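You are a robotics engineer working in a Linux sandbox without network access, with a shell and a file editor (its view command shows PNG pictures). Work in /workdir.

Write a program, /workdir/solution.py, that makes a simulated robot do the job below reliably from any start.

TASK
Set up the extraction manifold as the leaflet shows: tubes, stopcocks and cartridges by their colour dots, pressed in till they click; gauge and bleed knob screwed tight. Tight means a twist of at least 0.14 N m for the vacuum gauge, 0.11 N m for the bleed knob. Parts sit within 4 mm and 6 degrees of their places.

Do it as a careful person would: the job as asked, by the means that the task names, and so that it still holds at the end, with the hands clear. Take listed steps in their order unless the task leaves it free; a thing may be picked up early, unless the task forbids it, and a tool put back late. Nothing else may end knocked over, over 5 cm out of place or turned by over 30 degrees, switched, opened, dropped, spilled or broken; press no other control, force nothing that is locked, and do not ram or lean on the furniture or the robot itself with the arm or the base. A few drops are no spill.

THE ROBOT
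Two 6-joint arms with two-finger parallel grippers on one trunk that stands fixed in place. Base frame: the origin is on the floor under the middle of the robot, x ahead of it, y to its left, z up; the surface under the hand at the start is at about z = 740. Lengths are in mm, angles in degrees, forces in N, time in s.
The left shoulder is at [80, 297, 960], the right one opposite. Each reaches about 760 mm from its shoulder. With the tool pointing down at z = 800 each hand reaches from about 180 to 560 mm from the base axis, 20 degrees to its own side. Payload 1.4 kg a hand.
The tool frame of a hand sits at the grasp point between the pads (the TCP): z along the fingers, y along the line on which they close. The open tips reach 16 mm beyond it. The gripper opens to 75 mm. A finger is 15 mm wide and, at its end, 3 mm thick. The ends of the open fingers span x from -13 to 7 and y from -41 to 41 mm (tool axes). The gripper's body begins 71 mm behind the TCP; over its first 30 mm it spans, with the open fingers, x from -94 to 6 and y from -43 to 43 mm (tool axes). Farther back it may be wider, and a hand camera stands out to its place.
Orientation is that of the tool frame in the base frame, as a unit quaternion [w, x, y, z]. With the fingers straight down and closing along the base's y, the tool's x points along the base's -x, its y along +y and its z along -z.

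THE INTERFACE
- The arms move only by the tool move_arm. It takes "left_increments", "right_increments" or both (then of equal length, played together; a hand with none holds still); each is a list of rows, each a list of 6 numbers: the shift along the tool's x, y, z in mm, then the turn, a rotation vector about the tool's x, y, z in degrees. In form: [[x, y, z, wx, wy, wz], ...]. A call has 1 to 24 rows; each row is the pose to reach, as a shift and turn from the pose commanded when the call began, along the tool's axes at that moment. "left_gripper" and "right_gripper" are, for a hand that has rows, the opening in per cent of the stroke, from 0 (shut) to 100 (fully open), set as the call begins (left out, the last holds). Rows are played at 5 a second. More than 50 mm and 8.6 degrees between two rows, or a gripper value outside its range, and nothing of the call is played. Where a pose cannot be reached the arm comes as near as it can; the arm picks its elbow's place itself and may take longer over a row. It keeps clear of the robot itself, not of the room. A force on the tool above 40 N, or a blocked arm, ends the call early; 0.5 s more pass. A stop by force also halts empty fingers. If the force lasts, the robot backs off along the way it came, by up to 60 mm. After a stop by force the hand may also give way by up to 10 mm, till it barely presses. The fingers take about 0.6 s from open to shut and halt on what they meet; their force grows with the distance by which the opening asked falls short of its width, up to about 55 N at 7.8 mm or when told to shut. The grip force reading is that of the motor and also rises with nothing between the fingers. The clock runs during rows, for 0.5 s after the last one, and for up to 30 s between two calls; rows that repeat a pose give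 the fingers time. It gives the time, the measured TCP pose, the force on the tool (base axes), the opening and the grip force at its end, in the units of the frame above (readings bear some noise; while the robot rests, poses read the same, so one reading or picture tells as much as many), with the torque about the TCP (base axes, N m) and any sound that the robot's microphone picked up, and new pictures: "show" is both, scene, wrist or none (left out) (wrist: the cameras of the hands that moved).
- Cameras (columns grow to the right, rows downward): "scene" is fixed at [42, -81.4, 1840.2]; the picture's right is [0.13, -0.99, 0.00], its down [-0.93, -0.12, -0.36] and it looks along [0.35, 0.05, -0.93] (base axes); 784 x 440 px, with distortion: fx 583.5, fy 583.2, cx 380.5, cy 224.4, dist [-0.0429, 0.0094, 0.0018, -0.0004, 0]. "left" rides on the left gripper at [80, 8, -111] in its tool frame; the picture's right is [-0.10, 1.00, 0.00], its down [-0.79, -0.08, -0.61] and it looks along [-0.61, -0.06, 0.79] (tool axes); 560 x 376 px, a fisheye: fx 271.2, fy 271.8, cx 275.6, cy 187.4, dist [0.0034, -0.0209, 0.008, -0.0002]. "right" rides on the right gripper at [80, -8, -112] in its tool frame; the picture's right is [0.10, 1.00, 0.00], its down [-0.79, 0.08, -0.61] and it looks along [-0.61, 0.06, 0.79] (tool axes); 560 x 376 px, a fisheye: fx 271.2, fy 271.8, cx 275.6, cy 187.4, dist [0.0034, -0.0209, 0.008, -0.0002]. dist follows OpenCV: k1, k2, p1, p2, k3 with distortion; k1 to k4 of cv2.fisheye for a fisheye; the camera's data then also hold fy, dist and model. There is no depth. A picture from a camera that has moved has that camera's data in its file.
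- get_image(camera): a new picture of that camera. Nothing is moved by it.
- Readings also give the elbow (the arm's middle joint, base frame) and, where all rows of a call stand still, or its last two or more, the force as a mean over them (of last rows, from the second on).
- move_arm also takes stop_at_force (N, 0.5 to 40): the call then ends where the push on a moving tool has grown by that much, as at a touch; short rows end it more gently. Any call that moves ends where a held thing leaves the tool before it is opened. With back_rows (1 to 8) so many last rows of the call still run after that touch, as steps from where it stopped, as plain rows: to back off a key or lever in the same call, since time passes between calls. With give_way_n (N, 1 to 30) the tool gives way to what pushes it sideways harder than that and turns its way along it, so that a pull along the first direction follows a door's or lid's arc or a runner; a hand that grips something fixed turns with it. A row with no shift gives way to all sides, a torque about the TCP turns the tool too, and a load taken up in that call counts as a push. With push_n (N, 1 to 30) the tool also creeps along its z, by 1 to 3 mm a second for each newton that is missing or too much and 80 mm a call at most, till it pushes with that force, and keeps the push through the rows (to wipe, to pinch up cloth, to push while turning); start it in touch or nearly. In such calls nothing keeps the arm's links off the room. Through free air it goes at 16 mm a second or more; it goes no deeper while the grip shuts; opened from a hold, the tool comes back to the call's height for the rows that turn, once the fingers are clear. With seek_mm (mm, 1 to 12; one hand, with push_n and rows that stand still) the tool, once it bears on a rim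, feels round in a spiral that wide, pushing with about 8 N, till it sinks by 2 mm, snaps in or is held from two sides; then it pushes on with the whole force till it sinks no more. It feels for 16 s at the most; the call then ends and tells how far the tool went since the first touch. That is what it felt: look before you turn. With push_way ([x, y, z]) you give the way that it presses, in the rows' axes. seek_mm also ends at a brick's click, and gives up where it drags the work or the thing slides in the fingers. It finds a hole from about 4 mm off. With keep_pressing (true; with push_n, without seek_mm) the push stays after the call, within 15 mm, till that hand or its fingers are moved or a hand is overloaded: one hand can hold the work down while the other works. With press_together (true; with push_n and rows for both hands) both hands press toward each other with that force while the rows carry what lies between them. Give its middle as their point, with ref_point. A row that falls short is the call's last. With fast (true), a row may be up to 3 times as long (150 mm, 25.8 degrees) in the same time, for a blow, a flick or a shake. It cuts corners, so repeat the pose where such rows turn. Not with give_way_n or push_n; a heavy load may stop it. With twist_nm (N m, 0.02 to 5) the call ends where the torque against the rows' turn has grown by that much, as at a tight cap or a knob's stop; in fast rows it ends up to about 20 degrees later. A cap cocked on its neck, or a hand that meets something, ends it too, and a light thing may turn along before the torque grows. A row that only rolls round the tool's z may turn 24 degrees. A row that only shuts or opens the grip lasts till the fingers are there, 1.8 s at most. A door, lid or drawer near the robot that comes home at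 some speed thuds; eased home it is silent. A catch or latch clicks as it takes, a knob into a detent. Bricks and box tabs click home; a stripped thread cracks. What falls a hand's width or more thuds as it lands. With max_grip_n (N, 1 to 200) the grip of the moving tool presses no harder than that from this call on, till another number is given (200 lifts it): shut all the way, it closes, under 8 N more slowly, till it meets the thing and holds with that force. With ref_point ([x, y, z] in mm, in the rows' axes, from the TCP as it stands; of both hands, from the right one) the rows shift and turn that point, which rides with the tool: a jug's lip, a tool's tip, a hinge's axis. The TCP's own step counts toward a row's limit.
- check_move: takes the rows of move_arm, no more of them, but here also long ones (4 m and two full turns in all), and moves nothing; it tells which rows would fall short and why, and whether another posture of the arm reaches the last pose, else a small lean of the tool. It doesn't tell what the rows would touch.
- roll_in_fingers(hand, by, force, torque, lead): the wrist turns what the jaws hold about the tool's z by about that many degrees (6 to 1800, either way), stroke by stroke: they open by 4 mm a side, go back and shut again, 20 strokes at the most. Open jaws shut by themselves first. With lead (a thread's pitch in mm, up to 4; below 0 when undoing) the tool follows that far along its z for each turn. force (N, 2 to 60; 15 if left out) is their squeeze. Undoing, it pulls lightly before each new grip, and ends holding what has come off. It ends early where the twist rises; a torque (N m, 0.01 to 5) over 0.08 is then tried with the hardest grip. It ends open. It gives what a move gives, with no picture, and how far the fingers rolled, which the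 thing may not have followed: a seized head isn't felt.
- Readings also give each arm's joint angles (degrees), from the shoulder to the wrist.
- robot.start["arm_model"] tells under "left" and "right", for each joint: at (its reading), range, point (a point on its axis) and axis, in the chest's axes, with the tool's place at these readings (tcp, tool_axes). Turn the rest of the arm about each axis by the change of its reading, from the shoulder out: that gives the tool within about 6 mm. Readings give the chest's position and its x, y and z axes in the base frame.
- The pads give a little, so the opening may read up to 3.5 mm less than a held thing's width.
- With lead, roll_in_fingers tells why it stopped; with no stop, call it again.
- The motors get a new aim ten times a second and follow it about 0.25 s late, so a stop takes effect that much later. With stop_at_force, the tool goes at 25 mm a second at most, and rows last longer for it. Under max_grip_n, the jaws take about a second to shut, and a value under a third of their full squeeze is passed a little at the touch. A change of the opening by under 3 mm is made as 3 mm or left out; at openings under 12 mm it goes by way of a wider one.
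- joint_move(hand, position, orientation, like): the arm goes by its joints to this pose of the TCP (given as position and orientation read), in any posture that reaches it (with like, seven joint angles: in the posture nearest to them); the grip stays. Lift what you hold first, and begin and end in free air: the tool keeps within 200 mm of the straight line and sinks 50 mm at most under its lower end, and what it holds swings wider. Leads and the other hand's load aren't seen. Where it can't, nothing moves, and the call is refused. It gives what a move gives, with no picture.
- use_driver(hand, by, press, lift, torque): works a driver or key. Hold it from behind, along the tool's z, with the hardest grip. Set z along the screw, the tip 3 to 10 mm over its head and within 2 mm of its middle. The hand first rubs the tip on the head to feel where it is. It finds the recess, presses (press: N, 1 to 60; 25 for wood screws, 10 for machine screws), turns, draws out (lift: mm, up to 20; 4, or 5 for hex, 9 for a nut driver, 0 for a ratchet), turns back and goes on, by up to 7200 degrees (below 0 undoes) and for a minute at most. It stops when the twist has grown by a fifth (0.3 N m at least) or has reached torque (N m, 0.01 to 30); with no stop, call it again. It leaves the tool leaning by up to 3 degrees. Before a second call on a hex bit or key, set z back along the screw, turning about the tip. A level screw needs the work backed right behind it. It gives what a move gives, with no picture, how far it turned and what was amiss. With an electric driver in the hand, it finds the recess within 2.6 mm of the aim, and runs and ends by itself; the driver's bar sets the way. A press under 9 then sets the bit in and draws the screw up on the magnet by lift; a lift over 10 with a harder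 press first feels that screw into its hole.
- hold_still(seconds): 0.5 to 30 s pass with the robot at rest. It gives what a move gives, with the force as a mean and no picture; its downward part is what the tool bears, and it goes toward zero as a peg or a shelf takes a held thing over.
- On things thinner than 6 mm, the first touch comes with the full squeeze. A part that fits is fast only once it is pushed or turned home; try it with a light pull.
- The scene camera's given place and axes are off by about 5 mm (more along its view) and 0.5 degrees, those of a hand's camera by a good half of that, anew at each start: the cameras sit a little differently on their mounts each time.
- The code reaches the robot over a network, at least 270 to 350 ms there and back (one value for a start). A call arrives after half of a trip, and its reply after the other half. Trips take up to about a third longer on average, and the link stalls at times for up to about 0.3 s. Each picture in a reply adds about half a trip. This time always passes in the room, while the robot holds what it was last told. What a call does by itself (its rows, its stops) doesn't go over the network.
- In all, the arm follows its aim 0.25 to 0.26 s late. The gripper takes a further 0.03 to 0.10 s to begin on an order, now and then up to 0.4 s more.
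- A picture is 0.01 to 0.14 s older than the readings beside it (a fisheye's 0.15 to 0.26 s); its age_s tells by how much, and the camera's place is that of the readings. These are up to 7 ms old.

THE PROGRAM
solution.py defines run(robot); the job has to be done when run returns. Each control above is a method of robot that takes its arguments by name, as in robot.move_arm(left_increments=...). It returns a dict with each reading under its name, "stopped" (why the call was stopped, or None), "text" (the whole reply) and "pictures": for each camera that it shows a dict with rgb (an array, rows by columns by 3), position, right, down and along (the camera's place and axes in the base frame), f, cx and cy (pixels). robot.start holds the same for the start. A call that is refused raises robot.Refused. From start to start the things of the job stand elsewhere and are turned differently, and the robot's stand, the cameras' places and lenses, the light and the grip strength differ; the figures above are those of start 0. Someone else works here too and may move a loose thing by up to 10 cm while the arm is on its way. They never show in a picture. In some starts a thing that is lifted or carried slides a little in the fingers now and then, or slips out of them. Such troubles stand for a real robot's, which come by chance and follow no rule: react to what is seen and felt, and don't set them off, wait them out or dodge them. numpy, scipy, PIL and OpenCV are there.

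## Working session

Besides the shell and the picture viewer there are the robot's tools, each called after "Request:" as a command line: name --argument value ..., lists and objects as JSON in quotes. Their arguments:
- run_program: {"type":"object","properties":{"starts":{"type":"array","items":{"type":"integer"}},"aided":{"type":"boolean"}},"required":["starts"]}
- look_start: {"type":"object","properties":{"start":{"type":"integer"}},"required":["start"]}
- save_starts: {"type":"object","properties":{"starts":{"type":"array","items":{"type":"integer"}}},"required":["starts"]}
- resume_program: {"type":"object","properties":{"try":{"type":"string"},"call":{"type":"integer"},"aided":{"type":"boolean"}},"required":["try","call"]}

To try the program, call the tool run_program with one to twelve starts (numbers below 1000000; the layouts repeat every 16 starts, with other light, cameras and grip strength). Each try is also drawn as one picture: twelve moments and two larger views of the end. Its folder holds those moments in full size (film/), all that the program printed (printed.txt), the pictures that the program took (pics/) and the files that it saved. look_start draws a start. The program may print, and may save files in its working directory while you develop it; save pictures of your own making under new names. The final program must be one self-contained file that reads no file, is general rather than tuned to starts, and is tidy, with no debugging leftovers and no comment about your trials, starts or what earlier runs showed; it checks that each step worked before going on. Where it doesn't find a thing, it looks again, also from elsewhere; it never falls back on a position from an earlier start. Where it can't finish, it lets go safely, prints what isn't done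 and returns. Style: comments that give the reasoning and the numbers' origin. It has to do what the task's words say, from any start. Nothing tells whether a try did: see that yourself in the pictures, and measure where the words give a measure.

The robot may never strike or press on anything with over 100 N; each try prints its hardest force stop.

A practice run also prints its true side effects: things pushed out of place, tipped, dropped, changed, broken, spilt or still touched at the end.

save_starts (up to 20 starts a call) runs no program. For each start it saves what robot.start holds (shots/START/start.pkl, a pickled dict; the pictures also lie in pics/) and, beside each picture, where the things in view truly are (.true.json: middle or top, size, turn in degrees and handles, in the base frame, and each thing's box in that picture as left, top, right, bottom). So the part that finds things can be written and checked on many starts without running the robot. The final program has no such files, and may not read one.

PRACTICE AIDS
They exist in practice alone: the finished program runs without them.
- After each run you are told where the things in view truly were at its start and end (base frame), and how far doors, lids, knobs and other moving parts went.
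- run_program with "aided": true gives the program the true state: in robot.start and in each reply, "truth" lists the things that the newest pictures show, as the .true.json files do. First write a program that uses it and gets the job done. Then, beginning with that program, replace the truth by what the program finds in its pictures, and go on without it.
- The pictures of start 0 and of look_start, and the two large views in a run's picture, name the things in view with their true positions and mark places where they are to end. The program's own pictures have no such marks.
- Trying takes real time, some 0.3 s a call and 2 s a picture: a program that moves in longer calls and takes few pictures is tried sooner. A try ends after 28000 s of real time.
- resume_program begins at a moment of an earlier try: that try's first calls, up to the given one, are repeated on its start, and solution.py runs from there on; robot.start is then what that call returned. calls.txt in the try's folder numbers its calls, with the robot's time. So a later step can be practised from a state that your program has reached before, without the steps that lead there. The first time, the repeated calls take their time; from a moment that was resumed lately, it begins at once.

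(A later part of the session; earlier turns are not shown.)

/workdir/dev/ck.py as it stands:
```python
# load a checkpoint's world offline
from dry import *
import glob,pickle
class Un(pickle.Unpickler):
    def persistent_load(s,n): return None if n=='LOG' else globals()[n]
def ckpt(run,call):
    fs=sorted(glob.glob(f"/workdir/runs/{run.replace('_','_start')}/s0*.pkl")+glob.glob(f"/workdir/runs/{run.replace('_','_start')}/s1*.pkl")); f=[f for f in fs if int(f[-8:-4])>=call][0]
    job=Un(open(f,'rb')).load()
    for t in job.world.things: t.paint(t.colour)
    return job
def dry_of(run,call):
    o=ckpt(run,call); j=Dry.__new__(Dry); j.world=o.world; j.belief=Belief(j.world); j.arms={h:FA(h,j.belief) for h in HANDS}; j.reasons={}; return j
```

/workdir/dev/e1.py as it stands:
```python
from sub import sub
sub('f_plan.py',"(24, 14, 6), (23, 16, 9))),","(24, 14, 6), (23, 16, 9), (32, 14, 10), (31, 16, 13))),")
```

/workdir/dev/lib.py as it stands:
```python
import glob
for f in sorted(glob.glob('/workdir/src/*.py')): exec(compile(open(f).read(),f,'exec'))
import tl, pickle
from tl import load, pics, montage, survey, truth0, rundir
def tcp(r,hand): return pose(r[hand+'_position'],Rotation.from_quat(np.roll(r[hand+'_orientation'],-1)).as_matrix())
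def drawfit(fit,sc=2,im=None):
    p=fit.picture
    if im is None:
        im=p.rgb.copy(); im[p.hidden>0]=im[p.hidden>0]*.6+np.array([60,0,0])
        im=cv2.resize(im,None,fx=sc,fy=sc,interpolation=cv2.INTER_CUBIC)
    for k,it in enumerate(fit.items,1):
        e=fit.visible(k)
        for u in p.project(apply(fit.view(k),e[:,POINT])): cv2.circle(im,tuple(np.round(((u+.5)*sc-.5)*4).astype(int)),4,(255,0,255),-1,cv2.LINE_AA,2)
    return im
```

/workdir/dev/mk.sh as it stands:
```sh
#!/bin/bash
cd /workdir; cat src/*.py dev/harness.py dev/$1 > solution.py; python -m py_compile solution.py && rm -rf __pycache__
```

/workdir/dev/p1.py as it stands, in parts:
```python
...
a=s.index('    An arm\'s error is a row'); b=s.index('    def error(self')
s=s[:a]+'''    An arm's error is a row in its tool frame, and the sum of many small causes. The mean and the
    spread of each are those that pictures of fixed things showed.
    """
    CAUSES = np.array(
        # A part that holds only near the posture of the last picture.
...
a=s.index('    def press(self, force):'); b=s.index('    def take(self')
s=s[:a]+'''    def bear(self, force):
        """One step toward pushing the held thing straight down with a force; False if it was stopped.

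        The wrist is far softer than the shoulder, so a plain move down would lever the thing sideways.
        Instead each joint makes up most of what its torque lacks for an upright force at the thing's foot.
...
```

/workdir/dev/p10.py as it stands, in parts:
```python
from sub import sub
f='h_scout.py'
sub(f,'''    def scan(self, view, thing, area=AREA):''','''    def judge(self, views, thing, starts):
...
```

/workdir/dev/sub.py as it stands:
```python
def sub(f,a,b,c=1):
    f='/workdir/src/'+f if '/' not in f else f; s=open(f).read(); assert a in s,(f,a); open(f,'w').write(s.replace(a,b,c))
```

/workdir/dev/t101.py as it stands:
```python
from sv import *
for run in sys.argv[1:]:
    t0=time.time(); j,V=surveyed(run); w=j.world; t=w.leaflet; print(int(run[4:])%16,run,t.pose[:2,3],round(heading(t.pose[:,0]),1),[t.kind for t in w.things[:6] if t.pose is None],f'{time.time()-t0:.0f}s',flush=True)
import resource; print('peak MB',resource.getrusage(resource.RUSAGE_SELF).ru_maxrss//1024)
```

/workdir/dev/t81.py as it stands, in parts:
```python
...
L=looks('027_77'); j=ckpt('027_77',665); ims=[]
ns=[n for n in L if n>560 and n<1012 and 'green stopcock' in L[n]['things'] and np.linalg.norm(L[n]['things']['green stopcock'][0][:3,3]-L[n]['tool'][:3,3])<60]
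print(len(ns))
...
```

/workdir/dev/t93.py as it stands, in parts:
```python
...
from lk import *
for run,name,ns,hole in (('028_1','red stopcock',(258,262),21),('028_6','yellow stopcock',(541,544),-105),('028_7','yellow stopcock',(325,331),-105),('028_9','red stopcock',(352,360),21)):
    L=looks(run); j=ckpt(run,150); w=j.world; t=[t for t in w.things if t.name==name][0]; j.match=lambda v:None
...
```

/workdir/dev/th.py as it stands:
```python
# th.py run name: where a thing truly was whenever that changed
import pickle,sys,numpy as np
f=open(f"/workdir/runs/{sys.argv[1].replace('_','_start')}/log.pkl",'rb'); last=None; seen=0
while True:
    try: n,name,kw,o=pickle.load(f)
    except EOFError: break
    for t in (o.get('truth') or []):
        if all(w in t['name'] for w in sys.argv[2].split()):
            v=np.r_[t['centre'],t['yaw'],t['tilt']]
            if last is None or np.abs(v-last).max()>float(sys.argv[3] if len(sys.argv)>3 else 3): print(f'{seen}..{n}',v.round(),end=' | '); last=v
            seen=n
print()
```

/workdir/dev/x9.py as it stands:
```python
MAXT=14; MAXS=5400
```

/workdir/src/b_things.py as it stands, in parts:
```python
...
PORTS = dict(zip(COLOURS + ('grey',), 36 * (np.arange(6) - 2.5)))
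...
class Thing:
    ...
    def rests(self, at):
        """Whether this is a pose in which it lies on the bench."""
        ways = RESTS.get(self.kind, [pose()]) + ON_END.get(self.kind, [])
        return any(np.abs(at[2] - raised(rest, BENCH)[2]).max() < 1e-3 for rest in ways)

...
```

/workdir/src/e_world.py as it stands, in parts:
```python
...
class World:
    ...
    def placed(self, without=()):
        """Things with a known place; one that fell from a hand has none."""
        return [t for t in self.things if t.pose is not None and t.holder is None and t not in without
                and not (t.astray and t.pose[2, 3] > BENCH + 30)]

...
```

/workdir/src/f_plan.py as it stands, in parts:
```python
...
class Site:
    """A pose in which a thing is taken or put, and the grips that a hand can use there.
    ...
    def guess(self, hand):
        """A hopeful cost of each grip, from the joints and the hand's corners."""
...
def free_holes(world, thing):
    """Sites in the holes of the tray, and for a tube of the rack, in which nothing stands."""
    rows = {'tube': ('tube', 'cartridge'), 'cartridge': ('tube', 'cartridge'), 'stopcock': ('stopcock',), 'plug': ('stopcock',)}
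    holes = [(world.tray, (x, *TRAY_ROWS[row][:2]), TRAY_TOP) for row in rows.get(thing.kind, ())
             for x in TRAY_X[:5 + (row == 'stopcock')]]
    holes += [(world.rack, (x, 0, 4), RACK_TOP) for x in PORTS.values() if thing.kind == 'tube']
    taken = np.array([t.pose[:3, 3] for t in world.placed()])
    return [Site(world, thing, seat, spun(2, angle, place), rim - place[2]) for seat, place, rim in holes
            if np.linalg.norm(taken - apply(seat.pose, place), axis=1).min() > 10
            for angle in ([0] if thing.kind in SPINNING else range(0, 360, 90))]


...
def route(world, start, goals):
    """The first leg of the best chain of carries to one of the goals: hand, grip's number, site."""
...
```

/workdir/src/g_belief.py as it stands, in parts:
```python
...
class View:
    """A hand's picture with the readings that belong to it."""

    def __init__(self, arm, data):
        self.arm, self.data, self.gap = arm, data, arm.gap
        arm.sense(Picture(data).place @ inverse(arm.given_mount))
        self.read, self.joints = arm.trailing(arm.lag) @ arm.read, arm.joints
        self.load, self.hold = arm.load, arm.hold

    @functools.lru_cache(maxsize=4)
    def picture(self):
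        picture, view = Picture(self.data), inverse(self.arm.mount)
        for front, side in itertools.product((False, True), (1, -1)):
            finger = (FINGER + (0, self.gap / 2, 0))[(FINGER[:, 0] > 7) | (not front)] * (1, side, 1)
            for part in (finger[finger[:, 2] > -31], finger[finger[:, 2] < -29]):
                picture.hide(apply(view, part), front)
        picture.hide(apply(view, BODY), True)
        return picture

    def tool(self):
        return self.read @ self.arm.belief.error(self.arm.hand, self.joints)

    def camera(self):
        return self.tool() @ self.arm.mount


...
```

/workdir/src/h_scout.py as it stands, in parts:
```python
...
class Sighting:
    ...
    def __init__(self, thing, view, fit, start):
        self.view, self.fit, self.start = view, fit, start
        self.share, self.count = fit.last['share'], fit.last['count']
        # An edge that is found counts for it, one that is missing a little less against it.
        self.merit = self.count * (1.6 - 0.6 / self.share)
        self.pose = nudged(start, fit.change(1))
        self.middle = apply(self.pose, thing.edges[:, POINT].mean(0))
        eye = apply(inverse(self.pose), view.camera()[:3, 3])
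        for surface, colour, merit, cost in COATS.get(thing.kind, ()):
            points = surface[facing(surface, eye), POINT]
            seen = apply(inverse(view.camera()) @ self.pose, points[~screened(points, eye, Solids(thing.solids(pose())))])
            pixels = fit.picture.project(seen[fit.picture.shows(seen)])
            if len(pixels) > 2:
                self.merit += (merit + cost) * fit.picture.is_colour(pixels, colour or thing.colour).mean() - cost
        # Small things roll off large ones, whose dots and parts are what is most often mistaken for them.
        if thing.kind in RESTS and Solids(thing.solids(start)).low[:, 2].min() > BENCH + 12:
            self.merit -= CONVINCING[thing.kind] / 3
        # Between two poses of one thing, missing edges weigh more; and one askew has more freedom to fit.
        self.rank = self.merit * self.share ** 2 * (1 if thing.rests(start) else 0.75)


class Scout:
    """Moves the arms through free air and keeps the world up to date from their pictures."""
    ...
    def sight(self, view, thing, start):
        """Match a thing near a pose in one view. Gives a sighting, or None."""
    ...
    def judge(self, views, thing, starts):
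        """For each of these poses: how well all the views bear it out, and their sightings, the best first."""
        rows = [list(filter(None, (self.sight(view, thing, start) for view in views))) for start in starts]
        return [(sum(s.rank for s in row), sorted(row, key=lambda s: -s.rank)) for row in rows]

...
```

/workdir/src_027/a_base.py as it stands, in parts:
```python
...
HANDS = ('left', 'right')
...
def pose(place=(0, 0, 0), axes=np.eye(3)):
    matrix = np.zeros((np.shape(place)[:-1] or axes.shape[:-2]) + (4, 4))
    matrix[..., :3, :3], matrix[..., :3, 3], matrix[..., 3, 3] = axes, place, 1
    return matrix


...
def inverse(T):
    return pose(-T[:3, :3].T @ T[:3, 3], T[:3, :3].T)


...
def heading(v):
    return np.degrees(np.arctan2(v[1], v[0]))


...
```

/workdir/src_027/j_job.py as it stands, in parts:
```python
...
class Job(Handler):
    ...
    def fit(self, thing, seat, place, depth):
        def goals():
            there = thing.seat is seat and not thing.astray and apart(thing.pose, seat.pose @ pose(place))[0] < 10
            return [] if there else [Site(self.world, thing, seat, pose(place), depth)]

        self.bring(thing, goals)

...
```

```bash
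cd /workdir/dev; export OMP_NUM_THREADS=1; sed -i 's/lru_cache(maxsize=4)/lru_cache(maxsize=24)/' ../src/g_belief.py; python t101.py 027_64 029_3; cat > t103.py <<'E'
from ck import *
for run,name in (('029_12','red stopcock'),('029_14','green stopcock')):
    fs=sorted(glob.glob(f"/workdir/runs/{run.replace('_','_start')}/s0*.pkl")); j=dry_of(run,int(fs[-1][-8:-4])); w=j.world; t=[t for t in w.things if t.name==name][0]
    print(run,t.seat and t.seat.name,t.pose[:3,3],heading((inverse(w.tray.pose)@t.pose)[:,0]),t.depth,t.astray)
    st=Site(w,t,t.seat,inverse(t.seat.pose)@t.pose,t.depth); g=Site(w,t,w.lid,pose((PORTS[t.colour],0,35)),7)
    for s in [st,g]+free_holes(w,t):
        print(s.local[:3,3],round(heading(s.local[:,0])),[sorted(set(36*(np.flatnonzero(np.isfinite(s.guess(h)[:,0]))%10))) and [int(a) for a in sorted(set(36*(np.flatnonzero(np.isfinite(s.guess(h)[:,0]))%10)))] for h in HANDS])
    print(route(w,st,[g]))
E
python t103.py
```

```text
0 027_64 [587.   27.1] -98.9 [] 24s
3 029_3 [ 701.4 -142.3] -84.7 [] 21s
peak MB 420
029_12 tray [452. 121. 762.] 108.97754701843608 8 False
[ 21. -48.  22.] 109 [[0, 36, 180, 216, 252, 288, 324], [0, 324]]
[-90.   0.  35.] 0 [[0, 36, 72, 108, 288], [0, 72, 108, 144, 180]]
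None
029_14 tray [446. 140. 762.] 109.1967563656091 8 False
[ 63. -48.  22.] 109 [[0, 36, 72, 216, 252, 288, 324], [0, 36, 144, 324]]
[-18.   0.  35.] 0 [[0, 36, 72, 108, 288], [0, 36, 72, 108, 144, 180, 216]]
None
```

```bash
cd /workdir/dev; python - <<'E'
from sub import sub
sub('f_plan.py',"for t in world.placed()])\n    return [Site","for t in world.placed([thing])])\n    return [Site")
sub('f_plan.py',"in which nothing stands.","in which nothing else stands.")
E
for r in 029_5 029_10 029_11 029_15 029_8 029_14; do echo == $r; grep "found tank\|seize rack\|DRILL drop rack\|found rack" ../runs/${r/_/_start}/trace.txt | cut -c1-150; python th.py $r 'rack' 8 | tail -4| cut -c1-200; done; python - <<'E'
import cv2,numpy as np,glob
ims=[]
for r in (5,10,11,15):
    f=sorted(glob.glob(f'/workdir/runs/029_start{r}/film/*')); print(f[-3:]) if r==5 else 0
    ims.append(cv2.resize(cv2.imread(f[-1]),(640,400)))
cv2.imwrite('/workdir/v/a.png',np.vstack([np.hstack(ims[:2]),np.hstack(ims[2:])]))
E
```

```text
== 029_5
[46 97s] found rack in 4 161 1.0 [ 279.  -470.3  740. ] [0. 0. 1.] -30.5
[46 101s] found tank in 6 143 1.0 [407.1 -87.1 740. ] [-0. -0.  1.] -95.5
[184 581s] >> seize rack@bench[ 257.6 -477.   740.5] right lean10 tilt0 h97
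[197 616s] DRILL drop rack [ 299.6 -187.2  902.6]
[270 829s] found rack in 270 112 0.81 [ 270.1 -188.4  773.7] [-0.8 -0.5  0.3] -60.2
0..0 [ 279. -475.  794.  -33.    0.] | 193..194 [ 279. -475.  822.  -33.    0.] | 194..195 [ 327. -495.  838.  -64.    5.] | 195..196 [ 315. -308.  954.  -64.    6.] | 196..197 [ 321. -183.  954.  -64
== 029_10
[46 127s] found rack in 12 140 0.97 [ 449.6 -398.   740.1] [-0.  0.  1.] -92.5
[46 130s] found tank in 14 183 0.95 [534.2 -32.5 740. ] [-0. -0.  1.] -92.2
[161 498s] >> seize rack@bench[ 456.9 -401.6  740.6] right lean40 tilt0 h97
[174 526s] DRILL drop rack [ 363.9 -194.9  837. ]
[268 866s] found rack in 268 85 0.79 [ 595.9 -315.2  714. ] [-0.1  0.1  1. ] -110.9
[268 867s] >> seize rack@bench[ 597.8 -314.6  713.2] right lean40 tilt0 h97
0..0 [ 459. -393.  794.  -92.    0.] | 171..172 [ 454. -392.  820.  -92.    1.] | 172..173 [ 394. -300.  834.  -92.    3.] | 173..174 [ 372. -182.  890.  -70.   13.] | 174..175 [ 204. -194.  780.  -50
== 029_11
[46 141s] found tank in 14 162 0.84 [557.2 -23.4 739.9] [-0. -0.  1.] -85.2
[50 211s] found rack in 48 126 0.81 [ 574.9 -338.8  740. ] [0. 0. 1.] -90.1
[173 596s] >> seize rack@bench[ 577.3 -339.9  740.5] right lean40 tilt0 h97
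[187 630s] DRILL drop rack [ 579.2 -159.2  892.2]
0..0 [ 574. -339.  794.  -90.    0.] | 184..185 [ 569. -337.  818.  -90.    1.] | 185..186 [ 566. -255.  952.  -87.    2.] | 186..187 [ 577. -157.  945.  -86.    2.] | 187..188 [ 676. -123.  802.  -99
== 029_15
[45 92s] found rack in 3 131 0.97 [ 334.5 -427.7  740. ] [-0. -0.  1.] 96.4
[45 99s] found tank in 5 155 1.0 [ 395.3 -177.2  740. ] [ 0. -0.  1.] -92.1
[158 557s] >> seize rack@bench[ 346.  -426.6  740.5] right lean10 tilt0 h97
[171 588s] DRILL drop rack [ 410.1 -324.3  892.1]
0..0 [ 344. -433.  794.   95.    0.] | 168..169 [ 343. -433.  821.   95.    0.] | 169..170 [ 366. -457.  928.  154.    9.] | 170..171 [ 408. -330.  946.  171.    1.] | 171..172 [ 424. -398.  776. -165
== 029_8
[46 91s] found tank in 4 132 0.89 [ 515.1 -162.5  740. ] [-0. -0.  1.] -91.3
[46 93s] found rack in 4 126 0.95 [ 530.1 -351.9  740. ] [ 0. -0.  1.] 177.0
[179 573s] >> seize rack@bench[ 530.3 -363.4  741. ] right lean20 tilt0 h97
[190 599s] DRILL drop rack [ 510.6 -359.3  833.4]
[194 607s] found rack in 194 139 0.93 [ 516.8 -356.8  740.1] [-0. -0.  1.] 173.4
[194 607s] >> seize rack@bench[ 516.8 -356.8  740.3] right lean20 tilt0 h97
0..0 [ 543. -366.  794.  174.    0.] | 188..189 [ 545. -366.  822.  174.    0.] | 189..190 [ 521. -362.  886.  174.    2.] | 190..191 [ 529. -359.  794.  174.    0.] | 201..202 [ 530. -359.  821.  174
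== 029_14
[45 99s] found rack in 5 130 1.0 [ 465.7 -502.5  740. ] [ 0. -0.  1.] -70.9
[45 111s] found tank in 9 142 1.0 [510.6 -88.7 740. ] [ 0. -0.  1.] -83.8
[138 426s] >> seize rack@bench[ 467.6 -497.8  740.6] right lean25 tilt0 h97
[150 456s] DRILL drop rack [ 366.6 -189.3  857. ]
[154 462s] found rack in 154 130 0.84 [ 369.2 -186.8  749.9] [0.2 0.2 0.9] -44.8
[154 463s] >> seize rack@bench[ 369.3 -187.   749.9] right lean25 tilt0 h97
0..0 [ 469. -501.  794.  -71.    0.] | 147..148 [ 467. -499.  820.  -71.    1.] | 148..149 [ 375. -369.  835.  -77.    4.] | 149..150 [ 375. -189.  910.  -66.    5.] | 150..151 [ 387. -176.  801.  -45
['/workdir/runs/029_start5/film/09_431s.png', '/workdir/runs/029_start5/film/10_537s.png', '/workdir/runs/029_start5/film/11_636s.png']
```

View /workdir/v/a.png

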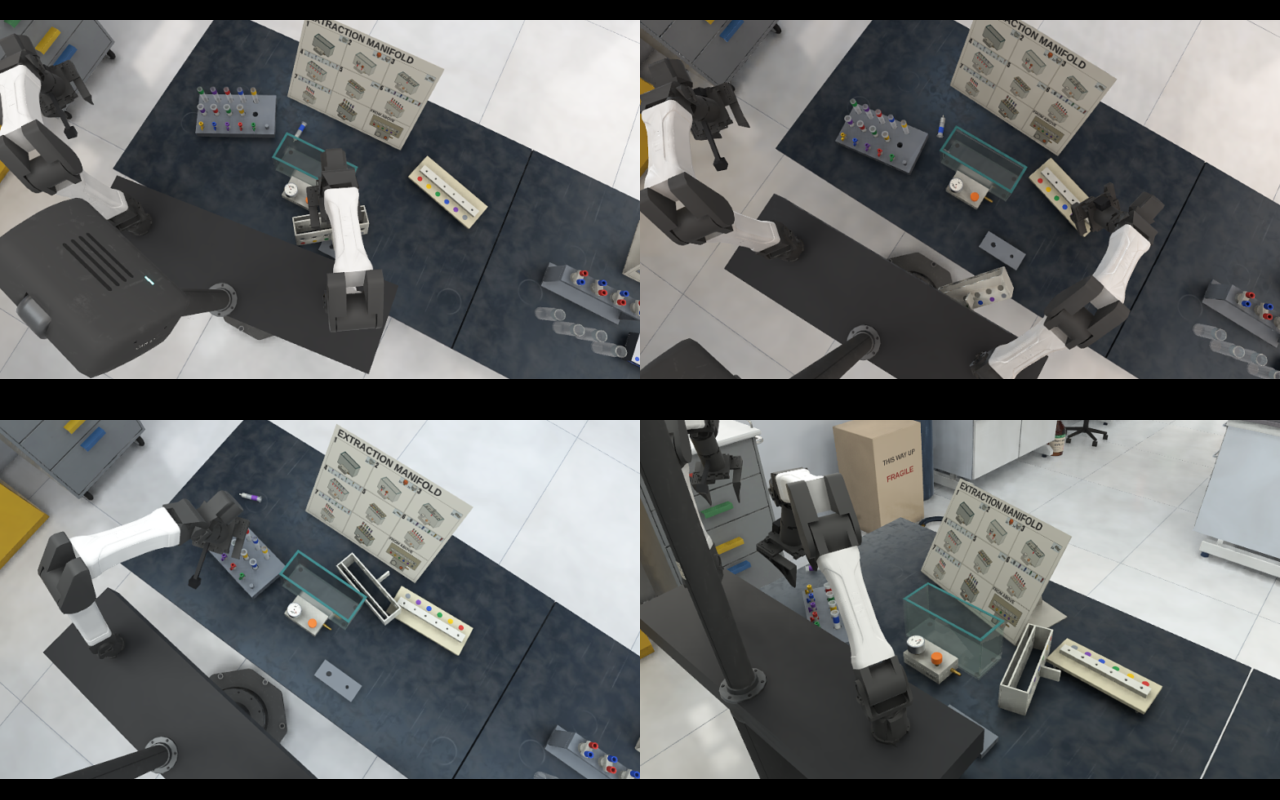

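```bash
cd /workdir/dev; for f in ../runs/02[2-7]_*/trace.txt; do grep -B7 "slipped out" $f | grep -v "look\|offset" | awk -v f=$(basename $(dirname $f)) '{s=$0; gsub(/err.*at/,"at",s); gsub(/F \[.*gap/,"gap",s); a[NR]=s} /slipped/{print f, a[NR-2], "|", a[NR-1], "|", s}' | cut -c1-260; done; grep -h "found rack" ../runs/02[4-7]_*/trace.txt | awk -F'[][ ]' '$2>100' | cut -c1-140
```

```text
023_start3 [468 1848s] r 7 d [  1.5  -1.1 117.5] at [ 473.3 -380.5  931.3] gap 23.8  | [469 1856s] r 13 d [ 26.3 264.   34.5] at [ 499.6 -123.   962.9] gap 23.5  | [470 1859s] TROUBLE the lid slipped out
023_start5 [81 391s] l 4 d [-0.3  0.4 28.7] at [545.9 -61.  800.3] gap 40.8  | [81 391s] >> put gauge@tank[-32.  -93.3  27.5] | [82 397s] TROUBLE the gauge slipped out
023_start8 [251 1255s] r 5 d [  1.8   0.3 -16.8] at_force': 6} | [252 1257s] r 1 d [-0.1  0.3 -1.5] at [ 538.2 -359.6  840.9] gap 5.7 {'max_grip_n': 200, 'open': 0.0} | [253 1260s] TROUBLE the rack slipped out
024_start3 [91 462s] r 4 d [-1.7 -0.3 26.3] at [629.7 -90.6 798.2] gap 40.5  | [91 462s] >> put gauge@tank[-32.  -93.3  27.5] | [92 468s] TROUBLE the gauge slipped out
024_start3 [207 1040s] r 4 d [-1.1  0.4 27.3] at [ 412.8 -403.1  867.1] gap 5.4  | [207 1040s] >> put rack@tank[ 0.  0. 10.] | [208 1045s] TROUBLE the rack slipped out
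027_start73 [69 364s] r 4 d [-2.1 -0.9 30.6] at [ 625.  -206.   805.2] gap 43.6  | [69 364s] >> put gauge@tank[-32.  -93.3  27.5] | [70 367s] TROUBLE the gauge slipped out
027_start73 [159 842s] r 4 d [-1.6 -0.2 28.6] at [ 398.9 -458.8  868.6] gap 5.8  | [159 842s] >> put rack@tank[ 0.  0. 10.] | [160 846s] TROUBLE the rack slipped out
027_start75 [82 394s] r 4 d [-0.2 -1.8 28.6] at [ 342.9 -100.7  802. ] gap 40.6  | [82 394s] >> put gauge@tank[-32.  -93.3  27.5] | [83 399s] TROUBLE the gauge slipped out
027_start77 [468 1915s] l 6 d [-31.4 -63.2  16.3] at [338.2 216.1 841.4] gap 10.4  | [469 1921s] l 9 d [  32.3 -103.2  124.5] at [369.8 110.4 966.1] gap 10.4  | [470 1925s] TROUBLE the green stopcock slipped out
[212 1057s] found rack in 212 142 0.92 [ 384.6 -394.3  749.6] [ 0.2 -0.2  1. ] -130.1
[162 851s] found rack in 162 134 0.99 [ 413.6 -424.3  740.1] [-0.  0.  1.] -163.8
```

```bash
cd /workdir/dev; export OMP_NUM_THREADS=1; python dry.py 0 1 2 3 4 5 6 7 > o1.txt 2>&1 & python dry.py 8 9 10 11 12 13 14 15 > o2.txt 2>&1; wait; cat o1.txt o2.txt | sed 's/<[^>]*>//g' | awk '{print $1, ($0 ~ /!|Not done|LIMIT|Trace/ ? $0 : "ok"), $(NF-4),$(NF-3)}' | cut -c1-600; ./mk.sh x9.py; rm -rf ../src_030; cp -r ../src ../src_030
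```

```text
0 ok [29s 354
1 ok [30s 405
2 ok [32s 364
3 ok [34s 396
4 ok [39s 394
5 ok [36s 387
6 ok [32s 385
7 ok [30s 398
8 ok [34s 389
9 ok [25s 360
10 ok [37s 374
11 ok [36s 402
12 ok [35s 399
13 ok [32s 353
14 ok [36s 390
15 ok [31s 374
```

Request:
run_program --starts '[80,81,83,85,87,88,89,90,92,93,94,95]'

```text
start 80: the program ran to its end; ended at 1642 s after 704 calls; force stops 0; side effects: none; picture: runs/030_start80/film.png
truly, at the start (base frame, mm): manifold rack middle [443.0, -416.0, 794.0], turned -66.0 degrees; manifold lid middle [598.0, -369.0, 761.0], turned -98.0 degrees; red collection tube middle [439.0, 209.0, 794.0], turned -87.0 degrees; yellow collection tube middle [444.0, 125.0, 794.0], turned -87.0 degrees; green collection tube middle [434.0, 293.0, 794.0], turned -87.0 degrees; blue collection tube middle [441.0, 167.0, 794.0], turned -87.0 degrees; purple collection tube middle [436.0, 251.0, 794.0], turned -87.0 degrees; red stopcock middle [342.0, 161.0, 779.0], turned -87.0 degrees; red extraction cartridge middle [388.0, 248.0, 781.0], turned -87.0 degrees; yellow stopcock middle [335.0, 287.0, 779.0], turned -87.0 degrees; yellow extraction cartridge middle [393.0, 164.0, 781.0], turned -87.0 degrees; green stopcock middle [345.0, 119.0, 779.0], turned -87.0 degrees; green extraction cartridge middle [391.0, 206.0, 781.0], turned -87.0 degrees; blue stopcock middle [337.0, 245.0, 779.0], turned -87.0 degrees; blue extraction cartridge middle [396.0, 123.0, 781.0], turned -87.0 degrees; purple stopcock middle [340.0, 203.0, 779.0], turned -87.0 degrees
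truly, at the end (base frame, mm): manifold rack middle [471.0, -87.0, 804.0], turned -85.0 degrees; manifold lid middle [469.0, -86.0, 865.0], turned -84.0 degrees; red stopcock middle [457.0, 3.0, 896.0], turned -83.0 degrees; red extraction cartridge middle [461.0, 3.0, 942.0], turned -134.0 degrees; yellow stopcock middle [460.0, -32.0, 896.0], turned -84.0 degrees; yellow extraction cartridge middle [464.0, -32.0, 942.0], turned -130.0 degrees; green stopcock middle [464.0, -68.0, 896.0], turned -85.0 degrees; green extraction cartridge middle [467.0, -68.0, 942.0], turned -141.0 degrees; blue stopcock middle [467.0, -104.0, 896.0], turned -83.0 degrees; blue extraction cartridge middle [470.0, -104.0, 942.0], turned -134.0 degrees; purple stopcock middle [471.0, -140.0, 896.0], turned -84.0 degrees; purple extraction cartridge middle [474.0, -139.0, 942.0], turned 138.0 degrees; blanking stopper middle [478.0, -175.0, 891.0], turned -124.0 degrees; vacuum gauge middle [374.0, -62.0, 786.0], turned -19.0 degrees; bleed knob middle [380.0, -126.0, 780.0], turned -17.0 degrees; gauge holder middle [308.0, -286.0, 748.0], turned -85.0 degrees
calls 705 real 4744s cpu 210s troubles 0

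start 81: the simulator could not run this start; take another

start 83: the program ran to its end; ended at 2102 s after 832 calls; force stops 0; side effects: spe cartridge blue is still touched; picture: runs/030_start83/film.png
truly, at the start (base frame, mm): manifold rack middle [409.0, -432.0, 794.0], turned 2.0 degrees; manifold lid middle [599.0, -384.0, 761.0], turned -95.0 degrees; red collection tube middle [586.0, 179.0, 794.0], turned -107.0 degrees; yellow collection tube middle [562.0, 99.0, 794.0], turned -107.0 degrees; green collection tube middle [611.0, 259.0, 794.0], turned -107.0 degrees; blue collection tube middle [574.0, 139.0, 794.0], turned -107.0 degrees; purple collection tube middle [598.0, 219.0, 794.0], turned -107.0 degrees; red stopcock middle [479.0, 168.0, 779.0], turned -107.0 degrees; red extraction cartridge middle [553.0, 233.0, 781.0], turned -107.0 degrees; yellow stopcock middle [516.0, 289.0, 779.0], turned -107.0 degrees; yellow extraction cartridge middle [528.0, 153.0, 781.0], turned -107.0 degrees; green stopcock middle [467.0, 128.0, 779.0], turned -107.0 degrees; green extraction cartridge middle [540.0, 193.0, 781.0], turned -107.0 degrees; blue stopcock middle [504.0, 248.0, 779.0], turned -107.0 degrees; blue extraction cartridge middle [516.0, 113.0, 781.0], turned -107.0 degrees; purple stopcock middle [491.0, 208.0, 779.0], turned -107.0 degrees
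truly, at the end (base frame, mm): manifold rack middle [531.0, -111.0, 804.0], turned -89.0 degrees; manifold lid middle [530.0, -111.0, 865.0], turned -90.0 degrees; red stopcock middle [526.0, -21.0, 896.0], turned -90.0 degrees; red extraction cartridge middle [553.0, 233.0, 781.0], turned -107.0 degrees; yellow stopcock middle [526.0, -57.0, 896.0], turned -89.0 degrees; green stopcock middle [526.0, -93.0, 896.0], turned -89.0 degrees; green extraction cartridge middle [541.0, 193.0, 781.0], turned -107.0 degrees; blue stopcock middle [527.0, -129.0, 896.0], turned -89.0 degrees; blue extraction cartridge middle [532.0, -130.0, 968.0], turned -124.0 degrees; purple stopcock middle [527.0, -165.0, 896.0], turned -90.0 degrees; purple extraction cartridge middle [528.0, -163.0, 942.0], turned 68.0 degrees; blanking stopper middle [530.0, -201.0, 891.0], turned -139.0 degrees; vacuum gauge middle [437.0, -78.0, 786.0], turned -37.0 degrees; bleed knob middle [437.0, -142.0, 780.0], turned -132.0 degrees; manifold tank middle [496.0, -110.0, 802.0], turned -90.0 degrees; leaflet middle [810.0, -133.0, 873.0], turned -85.0 degrees
cut off by the harness
calls 833 real 5404s cpu 316s troubles 1

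start 85: the program ran to its end; ended at 1935 s after 849 calls; force stops 0; side effects: spe cartridge red is still touched; picture: runs/030_start85/film.png
truly, at the start (base frame, mm): manifold rack middle [279.0, -475.0, 794.0], turned -33.0 degrees; manifold lid middle [500.0, -504.0, 761.0], turned -112.0 degrees; red collection tube middle [539.0, 254.0, 794.0], turned -70.0 degrees; yellow collection tube middle [568.0, 175.0, 794.0], turned -70.0 degrees; green collection tube middle [511.0, 333.0, 794.0], turned -70.0 degrees; blue collection tube middle [554.0, 215.0, 794.0], turned -70.0 degrees; purple collection tube middle [525.0, 294.0, 794.0], turned -70.0 degrees; red stopcock middle [460.0, 181.0, 779.0], turned -70.0 degrees; red extraction cartridge middle [480.0, 277.0, 781.0], turned -70.0 degrees; yellow stopcock middle [417.0, 299.0, 779.0], turned -70.0 degrees; yellow extraction cartridge middle [509.0, 198.0, 781.0], turned -70.0 degrees; green stopcock middle [475.0, 141.0, 779.0], turned -70.0 degrees; green extraction cartridge middle [494.0, 238.0, 781.0], turned -70.0 degrees; blue stopcock middle [432.0, 260.0, 779.0], turned -70.0 degrees; blue extraction cartridge middle [523.0, 5.0, 749.0], turned 172.0 degrees; purple stopcock middle [446.0, 220.0, 779.0], turned -70.0 degrees
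truly, at the end (base frame, mm): manifold rack middle [409.0, -93.0, 804.0], turned -96.0 degrees; manifold lid middle [407.0, -95.0, 865.0], turned -96.0 degrees; red collection tube middle [418.0, -4.0, 804.0], turned -157.0 degrees; red stopcock middle [414.0, -5.0, 896.0], turned -95.0 degrees; red extraction cartridge middle [419.0, -7.0, 956.0], turned -137.0 degrees; yellow stopcock middle [410.0, -41.0, 896.0], turned -95.0 degrees; yellow extraction cartridge middle [414.0, -41.0, 942.0], turned -129.0 degrees; green stopcock middle [406.0, -77.0, 896.0], turned -93.0 degrees; green extraction cartridge middle [409.0, -77.0, 942.0], turned -162.0 degrees; blue stopcock middle [402.0, -112.0, 896.0], turned -94.0 degrees; blue extraction cartridge middle [405.0, -112.0, 942.0], turned 83.0 degrees; purple stopcock middle [398.0, -148.0, 896.0], turned -96.0 degrees; purple extraction cartridge middle [401.0, -148.0, 942.0], turned -120.0 degrees; blanking stopper middle [397.0, -184.0, 891.0], turned -113.0 degrees; vacuum gauge middle [318.0, -53.0, 786.0], turned 113.0 degrees; bleed knob middle [311.0, -117.0, 780.0], turned 38.0 degrees
cut off by the harness
calls 850 real 5405s cpu 244s troubles 2

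start 87: the simulator could not run this start; take another

start 88: the program ran to its end; ended at 2041 s after 826 calls; force stops 0; side effects: spe cartridge green is still touched; picture: runs/030_start88/film.png
truly, at the start (base frame, mm): manifold rack middle [543.0, -366.0, 794.0], turned 174.0 degrees; manifold lid middle [561.0, -587.0, 761.0], turned 163.0 degrees; red collection tube middle [562.0, 151.0, 794.0], turned -90.0 degrees; yellow collection tube middle [562.0, 67.0, 794.0], turned -90.0 degrees; green collection tube middle [563.0, 235.0, 794.0], turned -90.0 degrees; blue collection tube middle [562.0, 109.0, 794.0], turned -90.0 degrees; purple collection tube middle [563.0, 193.0, 794.0], turned -90.0 degrees; red stopcock middle [463.0, 110.0, 779.0], turned -90.0 degrees; red extraction cartridge middle [515.0, 194.0, 781.0], turned -90.0 degrees; yellow stopcock middle [464.0, 236.0, 779.0], turned -90.0 degrees; yellow extraction cartridge middle [514.0, 110.0, 781.0], turned -90.0 degrees; green stopcock middle [462.0, 68.0, 779.0], turned -90.0 degrees; green extraction cartridge middle [514.0, 152.0, 781.0], turned -90.0 degrees; blue stopcock middle [463.0, 194.0, 779.0], turned -90.0 degrees; blue extraction cartridge middle [514.0, 68.0, 781.0], turned -90.0 degrees; purple stopcock middle [463.0, 152.0, 779.0], turned -90.0 degrees
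truly, at the end (base frame, mm): manifold rack middle [539.0, -174.0, 804.0], turned -94.0 degrees; manifold lid middle [538.0, -175.0, 865.0], turned -94.0 degrees; red stopcock middle [541.0, -85.0, 896.0], turned -95.0 degrees; red extraction cartridge middle [515.0, 194.0, 781.0], turned -90.0 degrees; yellow stopcock middle [538.0, -121.0, 896.0], turned -94.0 degrees; yellow extraction cartridge middle [514.0, 110.0, 781.0], turned -90.0 degrees; green stopcock middle [536.0, -157.0, 896.0], turned -95.0 degrees; green extraction cartridge middle [538.0, -157.0, 946.0], turned -124.0 degrees; blue stopcock middle [533.0, -193.0, 896.0], turned -94.0 degrees; blue extraction cartridge middle [536.0, -193.0, 942.0], turned -154.0 degrees; purple stopcock middle [531.0, -229.0, 896.0], turned -95.0 degrees; purple extraction cartridge middle [533.0, -228.0, 943.0], turned 55.0 degrees; blanking stopper middle [531.0, -265.0, 891.0], turned -124.0 degrees; vacuum gauge middle [448.0, -137.0, 786.0], turned -104.0 degrees; bleed knob middle [443.0, -201.0, 780.0], turned 166.0 degrees; manifold tank middle [504.0, -173.0, 802.0], turned -94.0 degrees
cut off by the harness
calls 827 real 5404s cpu 234s troubles 2

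start 89: the program ran to its end; ended at 1641 s after 725 calls; force stops 1, the hardest at 40 N; side effects: none; picture: runs/030_start89/film.png
truly, at the start (base frame, mm): manifold rack middle [408.0, -457.0, 794.0], turned -163.0 degrees; manifold lid middle [651.0, -383.0, 761.0], turned -93.0 degrees; red collection tube middle [428.0, 171.0, 794.0], turned -94.0 degrees; yellow collection tube middle [422.0, 87.0, 794.0], turned -94.0 degrees; green collection tube middle [435.0, 255.0, 794.0], turned -94.0 degrees; blue collection tube middle [425.0, 129.0, 794.0], turned -94.0 degrees; purple collection tube middle [432.0, 213.0, 794.0], turned -94.0 degrees; red stopcock middle [326.0, 137.0, 779.0], turned -94.0 degrees; red extraction cartridge middle [384.0, 217.0, 781.0], turned -94.0 degrees; yellow stopcock middle [336.0, 262.0, 779.0], turned -94.0 degrees; yellow extraction cartridge middle [377.0, 133.0, 781.0], turned -94.0 degrees; green stopcock middle [323.0, 95.0, 779.0], turned -94.0 degrees; green extraction cartridge middle [381.0, 175.0, 781.0], turned -94.0 degrees; blue stopcock middle [333.0, 220.0, 779.0], turned -94.0 degrees; blue extraction cartridge middle [374.0, 91.0, 781.0], turned -94.0 degrees; purple stopcock middle [329.0, 178.0, 779.0], turned -94.0 degrees
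truly, at the end (base frame, mm): manifold rack middle [518.0, -106.0, 804.0], turned -83.0 degrees; manifold lid middle [518.0, -107.0, 865.0], turned -83.0 degrees; red collection tube middle [508.0, -16.0, 804.0], turned -60.0 degrees; red stopcock middle [505.0, -18.0, 896.0], turned -82.0 degrees; red extraction cartridge middle [508.0, -18.0, 942.0], turned -127.0 degrees; yellow stopcock middle [509.0, -54.0, 896.0], turned -83.0 degrees; yellow extraction cartridge middle [512.0, -54.0, 942.0], turned -118.0 degrees; green stopcock middle [513.0, -90.0, 896.0], turned -84.0 degrees; green extraction cartridge middle [516.0, -89.0, 942.0], turned -123.0 degrees; blue stopcock middle [517.0, -126.0, 896.0], turned -84.0 degrees; blue extraction cartridge middle [520.0, -125.0, 943.0], turned -119.0 degrees; purple stopcock middle [522.0, -161.0, 896.0], turned -83.0 degrees; purple extraction cartridge middle [525.0, -161.0, 943.0], turned 135.0 degrees; blanking stopper middle [529.0, -197.0, 891.0], turned -139.0 degrees; vacuum gauge middle [422.0, -85.0, 786.0], turned -103.0 degrees; bleed knob middle [440.0, -117.0, 787.0], turned -68.0 degrees
Not done: the knob (no hand gets at the knob).
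calls 726 real 5118s cpu 232s troubles 3

start 90: the simulator could not run this start; take another

start 92: the program ran to its end; ended at 1795 s after 768 calls; force stops 0; side effects: none; picture: runs/030_start92/film.png
truly, at the start (base frame, mm): manifold rack middle [441.0, -376.0, 794.0], turned -81.0 degrees; manifold lid middle [606.0, -191.0, 761.0], turned 98.0 degrees; red collection tube middle [522.0, 210.0, 794.0], turned -64.0 degrees; yellow collection tube middle [559.0, 135.0, 794.0], turned -64.0 degrees; green collection tube middle [484.0, 285.0, 794.0], turned -64.0 degrees; blue collection tube middle [540.0, 172.0, 794.0], turned -64.0 degrees; purple collection tube middle [503.0, 248.0, 794.0], turned -64.0 degrees; red stopcock middle [452.0, 128.0, 779.0], turned -64.0 degrees; red extraction cartridge middle [460.0, 226.0, 781.0], turned -64.0 degrees; yellow stopcock middle [395.0, 241.0, 779.0], turned -64.0 degrees; yellow extraction cartridge middle [497.0, 151.0, 781.0], turned -64.0 degrees; green stopcock middle [470.0, 91.0, 779.0], turned -64.0 degrees; green extraction cartridge middle [479.0, 189.0, 781.0], turned -64.0 degrees; blue stopcock middle [414.0, 203.0, 779.0], turned -64.0 degrees; blue extraction cartridge middle [516.0, 113.0, 781.0], turned -64.0 degrees; purple stopcock middle [433.0, 166.0, 779.0], turned -64.0 degrees
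truly, at the end (base frame, mm): manifold rack middle [478.0, -116.0, 804.0], turned -88.0 degrees; manifold lid middle [478.0, -117.0, 865.0], turned -88.0 degrees; red collection tube middle [477.0, -27.0, 804.0], turned -138.0 degrees; red stopcock middle [472.0, -27.0, 896.0], turned -90.0 degrees; red extraction cartridge middle [476.0, -27.0, 942.0], turned -109.0 degrees; yellow stopcock middle [473.0, -63.0, 896.0], turned -88.0 degrees; yellow extraction cartridge middle [476.0, -63.0, 942.0], turned -98.0 degrees; green stopcock middle [474.0, -99.0, 896.0], turned -89.0 degrees; green extraction cartridge middle [477.0, -99.0, 942.0], turned -139.0 degrees; blue stopcock middle [475.0, -135.0, 896.0], turned -88.0 degrees; blue extraction cartridge middle [478.0, -134.0, 942.0], turned -127.0 degrees; purple stopcock middle [476.0, -171.0, 896.0], turned -90.0 degrees; purple extraction cartridge middle [479.0, -170.0, 942.0], turned 41.0 degrees; blanking stopper middle [480.0, -206.0, 891.0], turned -27.0 degrees; vacuum gauge middle [384.0, -87.0, 786.0], turned 34.0 degrees; bleed knob middle [386.0, -151.0, 780.0], turned 73.0 degrees
calls 769 real 5258s cpu 223s troubles 1

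start 93: the simulator could not run this start; take another

start 94: the simulator could not run this start; take another

start 95: the program ran to its end; ended at 1960 s after 853 calls; force stops 0; side effects: spe cartridge yellow is still touched; picture: runs/030_start95/film.png
truly, at the start (base frame, mm): manifold rack middle [344.0, -433.0, 794.0], turned 95.0 degrees; manifold lid middle [516.0, -518.0, 761.0], turned 87.0 degrees; red collection tube middle [335.0, 123.0, 794.0], turned -122.0 degrees; yellow collection tube middle [290.0, 52.0, 794.0], turned -122.0 degrees; green collection tube middle [379.0, 194.0, 794.0], turned -122.0 degrees; blue collection tube middle [312.0, 87.0, 794.0], turned -122.0 degrees; purple collection tube middle [357.0, 159.0, 794.0], turned -122.0 degrees; red stopcock middle [228.0, 140.0, 779.0], turned -122.0 degrees; red extraction cartridge middle [316.0, 184.0, 781.0], turned -122.0 degrees; yellow stopcock middle [295.0, 247.0, 779.0], turned -122.0 degrees; yellow extraction cartridge middle [272.0, 113.0, 781.0], turned -122.0 degrees; green stopcock middle [206.0, 105.0, 779.0], turned -122.0 degrees; green extraction cartridge middle [294.0, 149.0, 781.0], turned -122.0 degrees; blue stopcock middle [273.0, 211.0, 779.0], turned -122.0 degrees; blue extraction cartridge middle [249.0, 78.0, 781.0], turned -122.0 degrees; purple stopcock middle [251.0, 176.0, 779.0], turned -122.0 degrees
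truly, at the end (base frame, mm): manifold rack middle [392.0, -180.0, 804.0], turned -92.0 degrees; manifold lid middle [391.0, -181.0, 865.0], turned -92.0 degrees; red stopcock middle [391.0, -91.0, 896.0], turned -92.0 degrees; red extraction cartridge middle [316.0, 184.0, 781.0], turned -122.0 degrees; yellow stopcock middle [389.0, -127.0, 896.0], turned -91.0 degrees; yellow extraction cartridge middle [394.0, -125.0, 953.0], turned -117.0 degrees; green stopcock middle [388.0, -163.0, 896.0], turned -92.0 degrees; green extraction cartridge middle [392.0, -163.0, 942.0], turned -117.0 degrees; blue stopcock middle [387.0, -199.0, 896.0], turned -92.0 degrees; blue extraction cartridge middle [391.0, -199.0, 942.0], turned -111.0 degrees; purple stopcock middle [386.0, -235.0, 896.0], turned -92.0 degrees; purple extraction cartridge middle [389.0, -235.0, 942.0], turned 14.0 degrees; blanking stopper middle [388.0, -271.0, 891.0], turned -118.0 degrees; vacuum gauge middle [299.0, -145.0, 786.0], turned 11.0 degrees; bleed knob middle [297.0, -209.0, 780.0], turned -4.0 degrees; manifold tank middle [357.0, -179.0, 802.0], turned -92.0 degrees
cut off by the harness
calls 854 real 5400s cpu 230s troubles 1
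```

```bash
cd /workdir; ls -d runs/030*; for s in 81 87 90 93 94; do ls runs/030_start$s 2>/dev/null | wc -l; tail -2 runs/030_start$s/trace.txt 2>/dev/null | cut -c1-150; done; dmesg 2>/dev/null | tail -5; free -m; df -h /workdir | tail -1; du -sh runs; for r in 030_start80 027_start64; do grep -o "^\[[0-9]* [0-9]*s\]" runs/$r/trace.txt | awk -F'[][ s]' '{b=int($2/100); if(!(b in t)){t[b]=$3; printf "%s:%s ",$2,$3}}'; echo; done
```

```text
runs/030_start80
runs/030_start81
runs/030_start83
runs/030_start85
runs/030_start87
runs/030_start88
runs/030_start89
runs/030_start90
runs/030_start92
runs/030_start93
runs/030_start94
runs/030_start95
9
[53 1207s] scan gauge 16 50/87@389,-479^0.6 45/81@371,-475^1.0 41/78@389,-473^0.6
[53 1208s] scan gauge 18 20/46@621,-324^0.0 -1/43@592,-192^1.0
15
[71 581s] r 2 d [ 1.3  0.5 -1.9] err [ 0.5 -0.   0.3] 0.1 at [310.  -89.8 809.1] F [ 0.4  0.1 -0.3] T [-1 -2 -4] gap 40.5 {'stop_at_force': 8}
[71 780s] offset [ 0.4 -0.   7.9]
9
[54 1200s] l 16 d [206.8 234.8  10.2] err [-1.5  2.1 -1. ] 0.5 at [533.9 193.8 905.5] F [ 0.7 -0.1  0.5] T [2 4 1] gap 75.0 
[55 1202s] l 6 d [ 40.1 -11.2 -67.3] err [-1.9  1.7  1.6] 0.2 at [574.4 184.2 838.2] F [-1.6 -0.4  0.3] T [-1  1  1] gap 75.0 {'open': 75.0}
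13
[70 1238s] l 4 d [ 0.8  1.3 26.5] err [-1.   0.7 -3.4] 0.3 at [ 238.9 -112.5  799.5] F [ 0.6 -0.5 -1.3] T [ 1  0 -2] gap 40.3 
[70 1238s] >> put gauge@tank[-32.  -93.3  27.5]
14
[68 1254s] look r d [ 0.  -0.4 -0.3  0.4 -0.   0.2] sp [2.4 2.9 1.4] tray:393/78 tank:67/99 leaflet:36/69 HELD [ 0.6 -0.   0.3 -0.4 -0.2 -0. ] 43 0.51
[69 1259s] r 5 d [  0.3   2.  -17.2] err [-0.6  1.  -1.5] 0.4 at [406.1 -62.2 816.6] F [ 0.2 -1.  -0.3] T [-1  1  2] gap 40.6 
               total        used        free      shared  buff/cache   available
Mem:            3984         365        3528          13         330        3618
Swap:              0           0           0
/dev/vda        252G   11G   71G  14% /
9.2G	runs
1:3 100:1973 200:2518 300:2933 400:3348 500:3824 600:4286 700:4730 
1:4 100:464 200:862 300:1409 400:1737 500:2055 600:2414 700:2801 
```

```bash
cd /workdir/dev; export OMP_NUM_THREADS=1; sed -i 's/lru_cache(maxsize=24)/lru_cache(maxsize=2)/' ../src/g_belief.py; python - <<'E'
from sub import sub
f='h_scout.py'
sub(f,'''        rows = [list(filter(None, (self.sight(view, thing, start) for view in views))) for start in starts]
        return [(sum''','''        table = [[self.sight(view, thing, start) for start in starts] for view in views]
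        rows = [list(filter(None, row)) for row in zip(*table)]
        return [(sum''')
sub(f,'''(1 if thing.rests(start) else 0.75)
''','''(1 if thing.rests(start) else 0.75)
        # Many sightings are kept, and a prepared picture takes 10 MB.
        del fit.picture
''')
E
python t101.py 027_64; echo "MAXT=20; MAXS=9000" > x9.py; for r in 83 85 88 92 95 89; do echo == $r; grep "TROUBLE" ../runs/030_start$r/trace.txt; done; ./ov.sh 030_89 | head -30
```

```text
0 027_64 [587.   27.1] -98.9 [] 29s
peak MB 171
== 83
[204 2510s] TROUBLE the gauge was not seen where it had been
== 85
[70 1918s] TROUBLE the gauge was not seen where it had been
[512 3911s] TROUBLE the lid was not seen where it had been
== 88
[73 1919s] TROUBLE the gauge was not seen where it had been
[352 3215s] TROUBLE the tray was not seen where it had been
== 92
[124 2161s] TROUBLE the knob was not seen where it had been
== 95
[178 2374s] TROUBLE the left arm falls short
== 89
[162 2315s] TROUBLE the fingers slipped off the knob
[168 2343s] TROUBLE no hand gets at the knob
[168 2350s] TROUBLE no hand gets at the knob
[162] TROUBLE the fingers slipped off the knob
[163] >> relocate knob
[168] TROUBLE no hand gets at the knob
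[168] TROUBLE no hand gets at the knob
[330] >> drag lid@bench[641.8 -392.8 739.1]
[342] >> relocate lid
```

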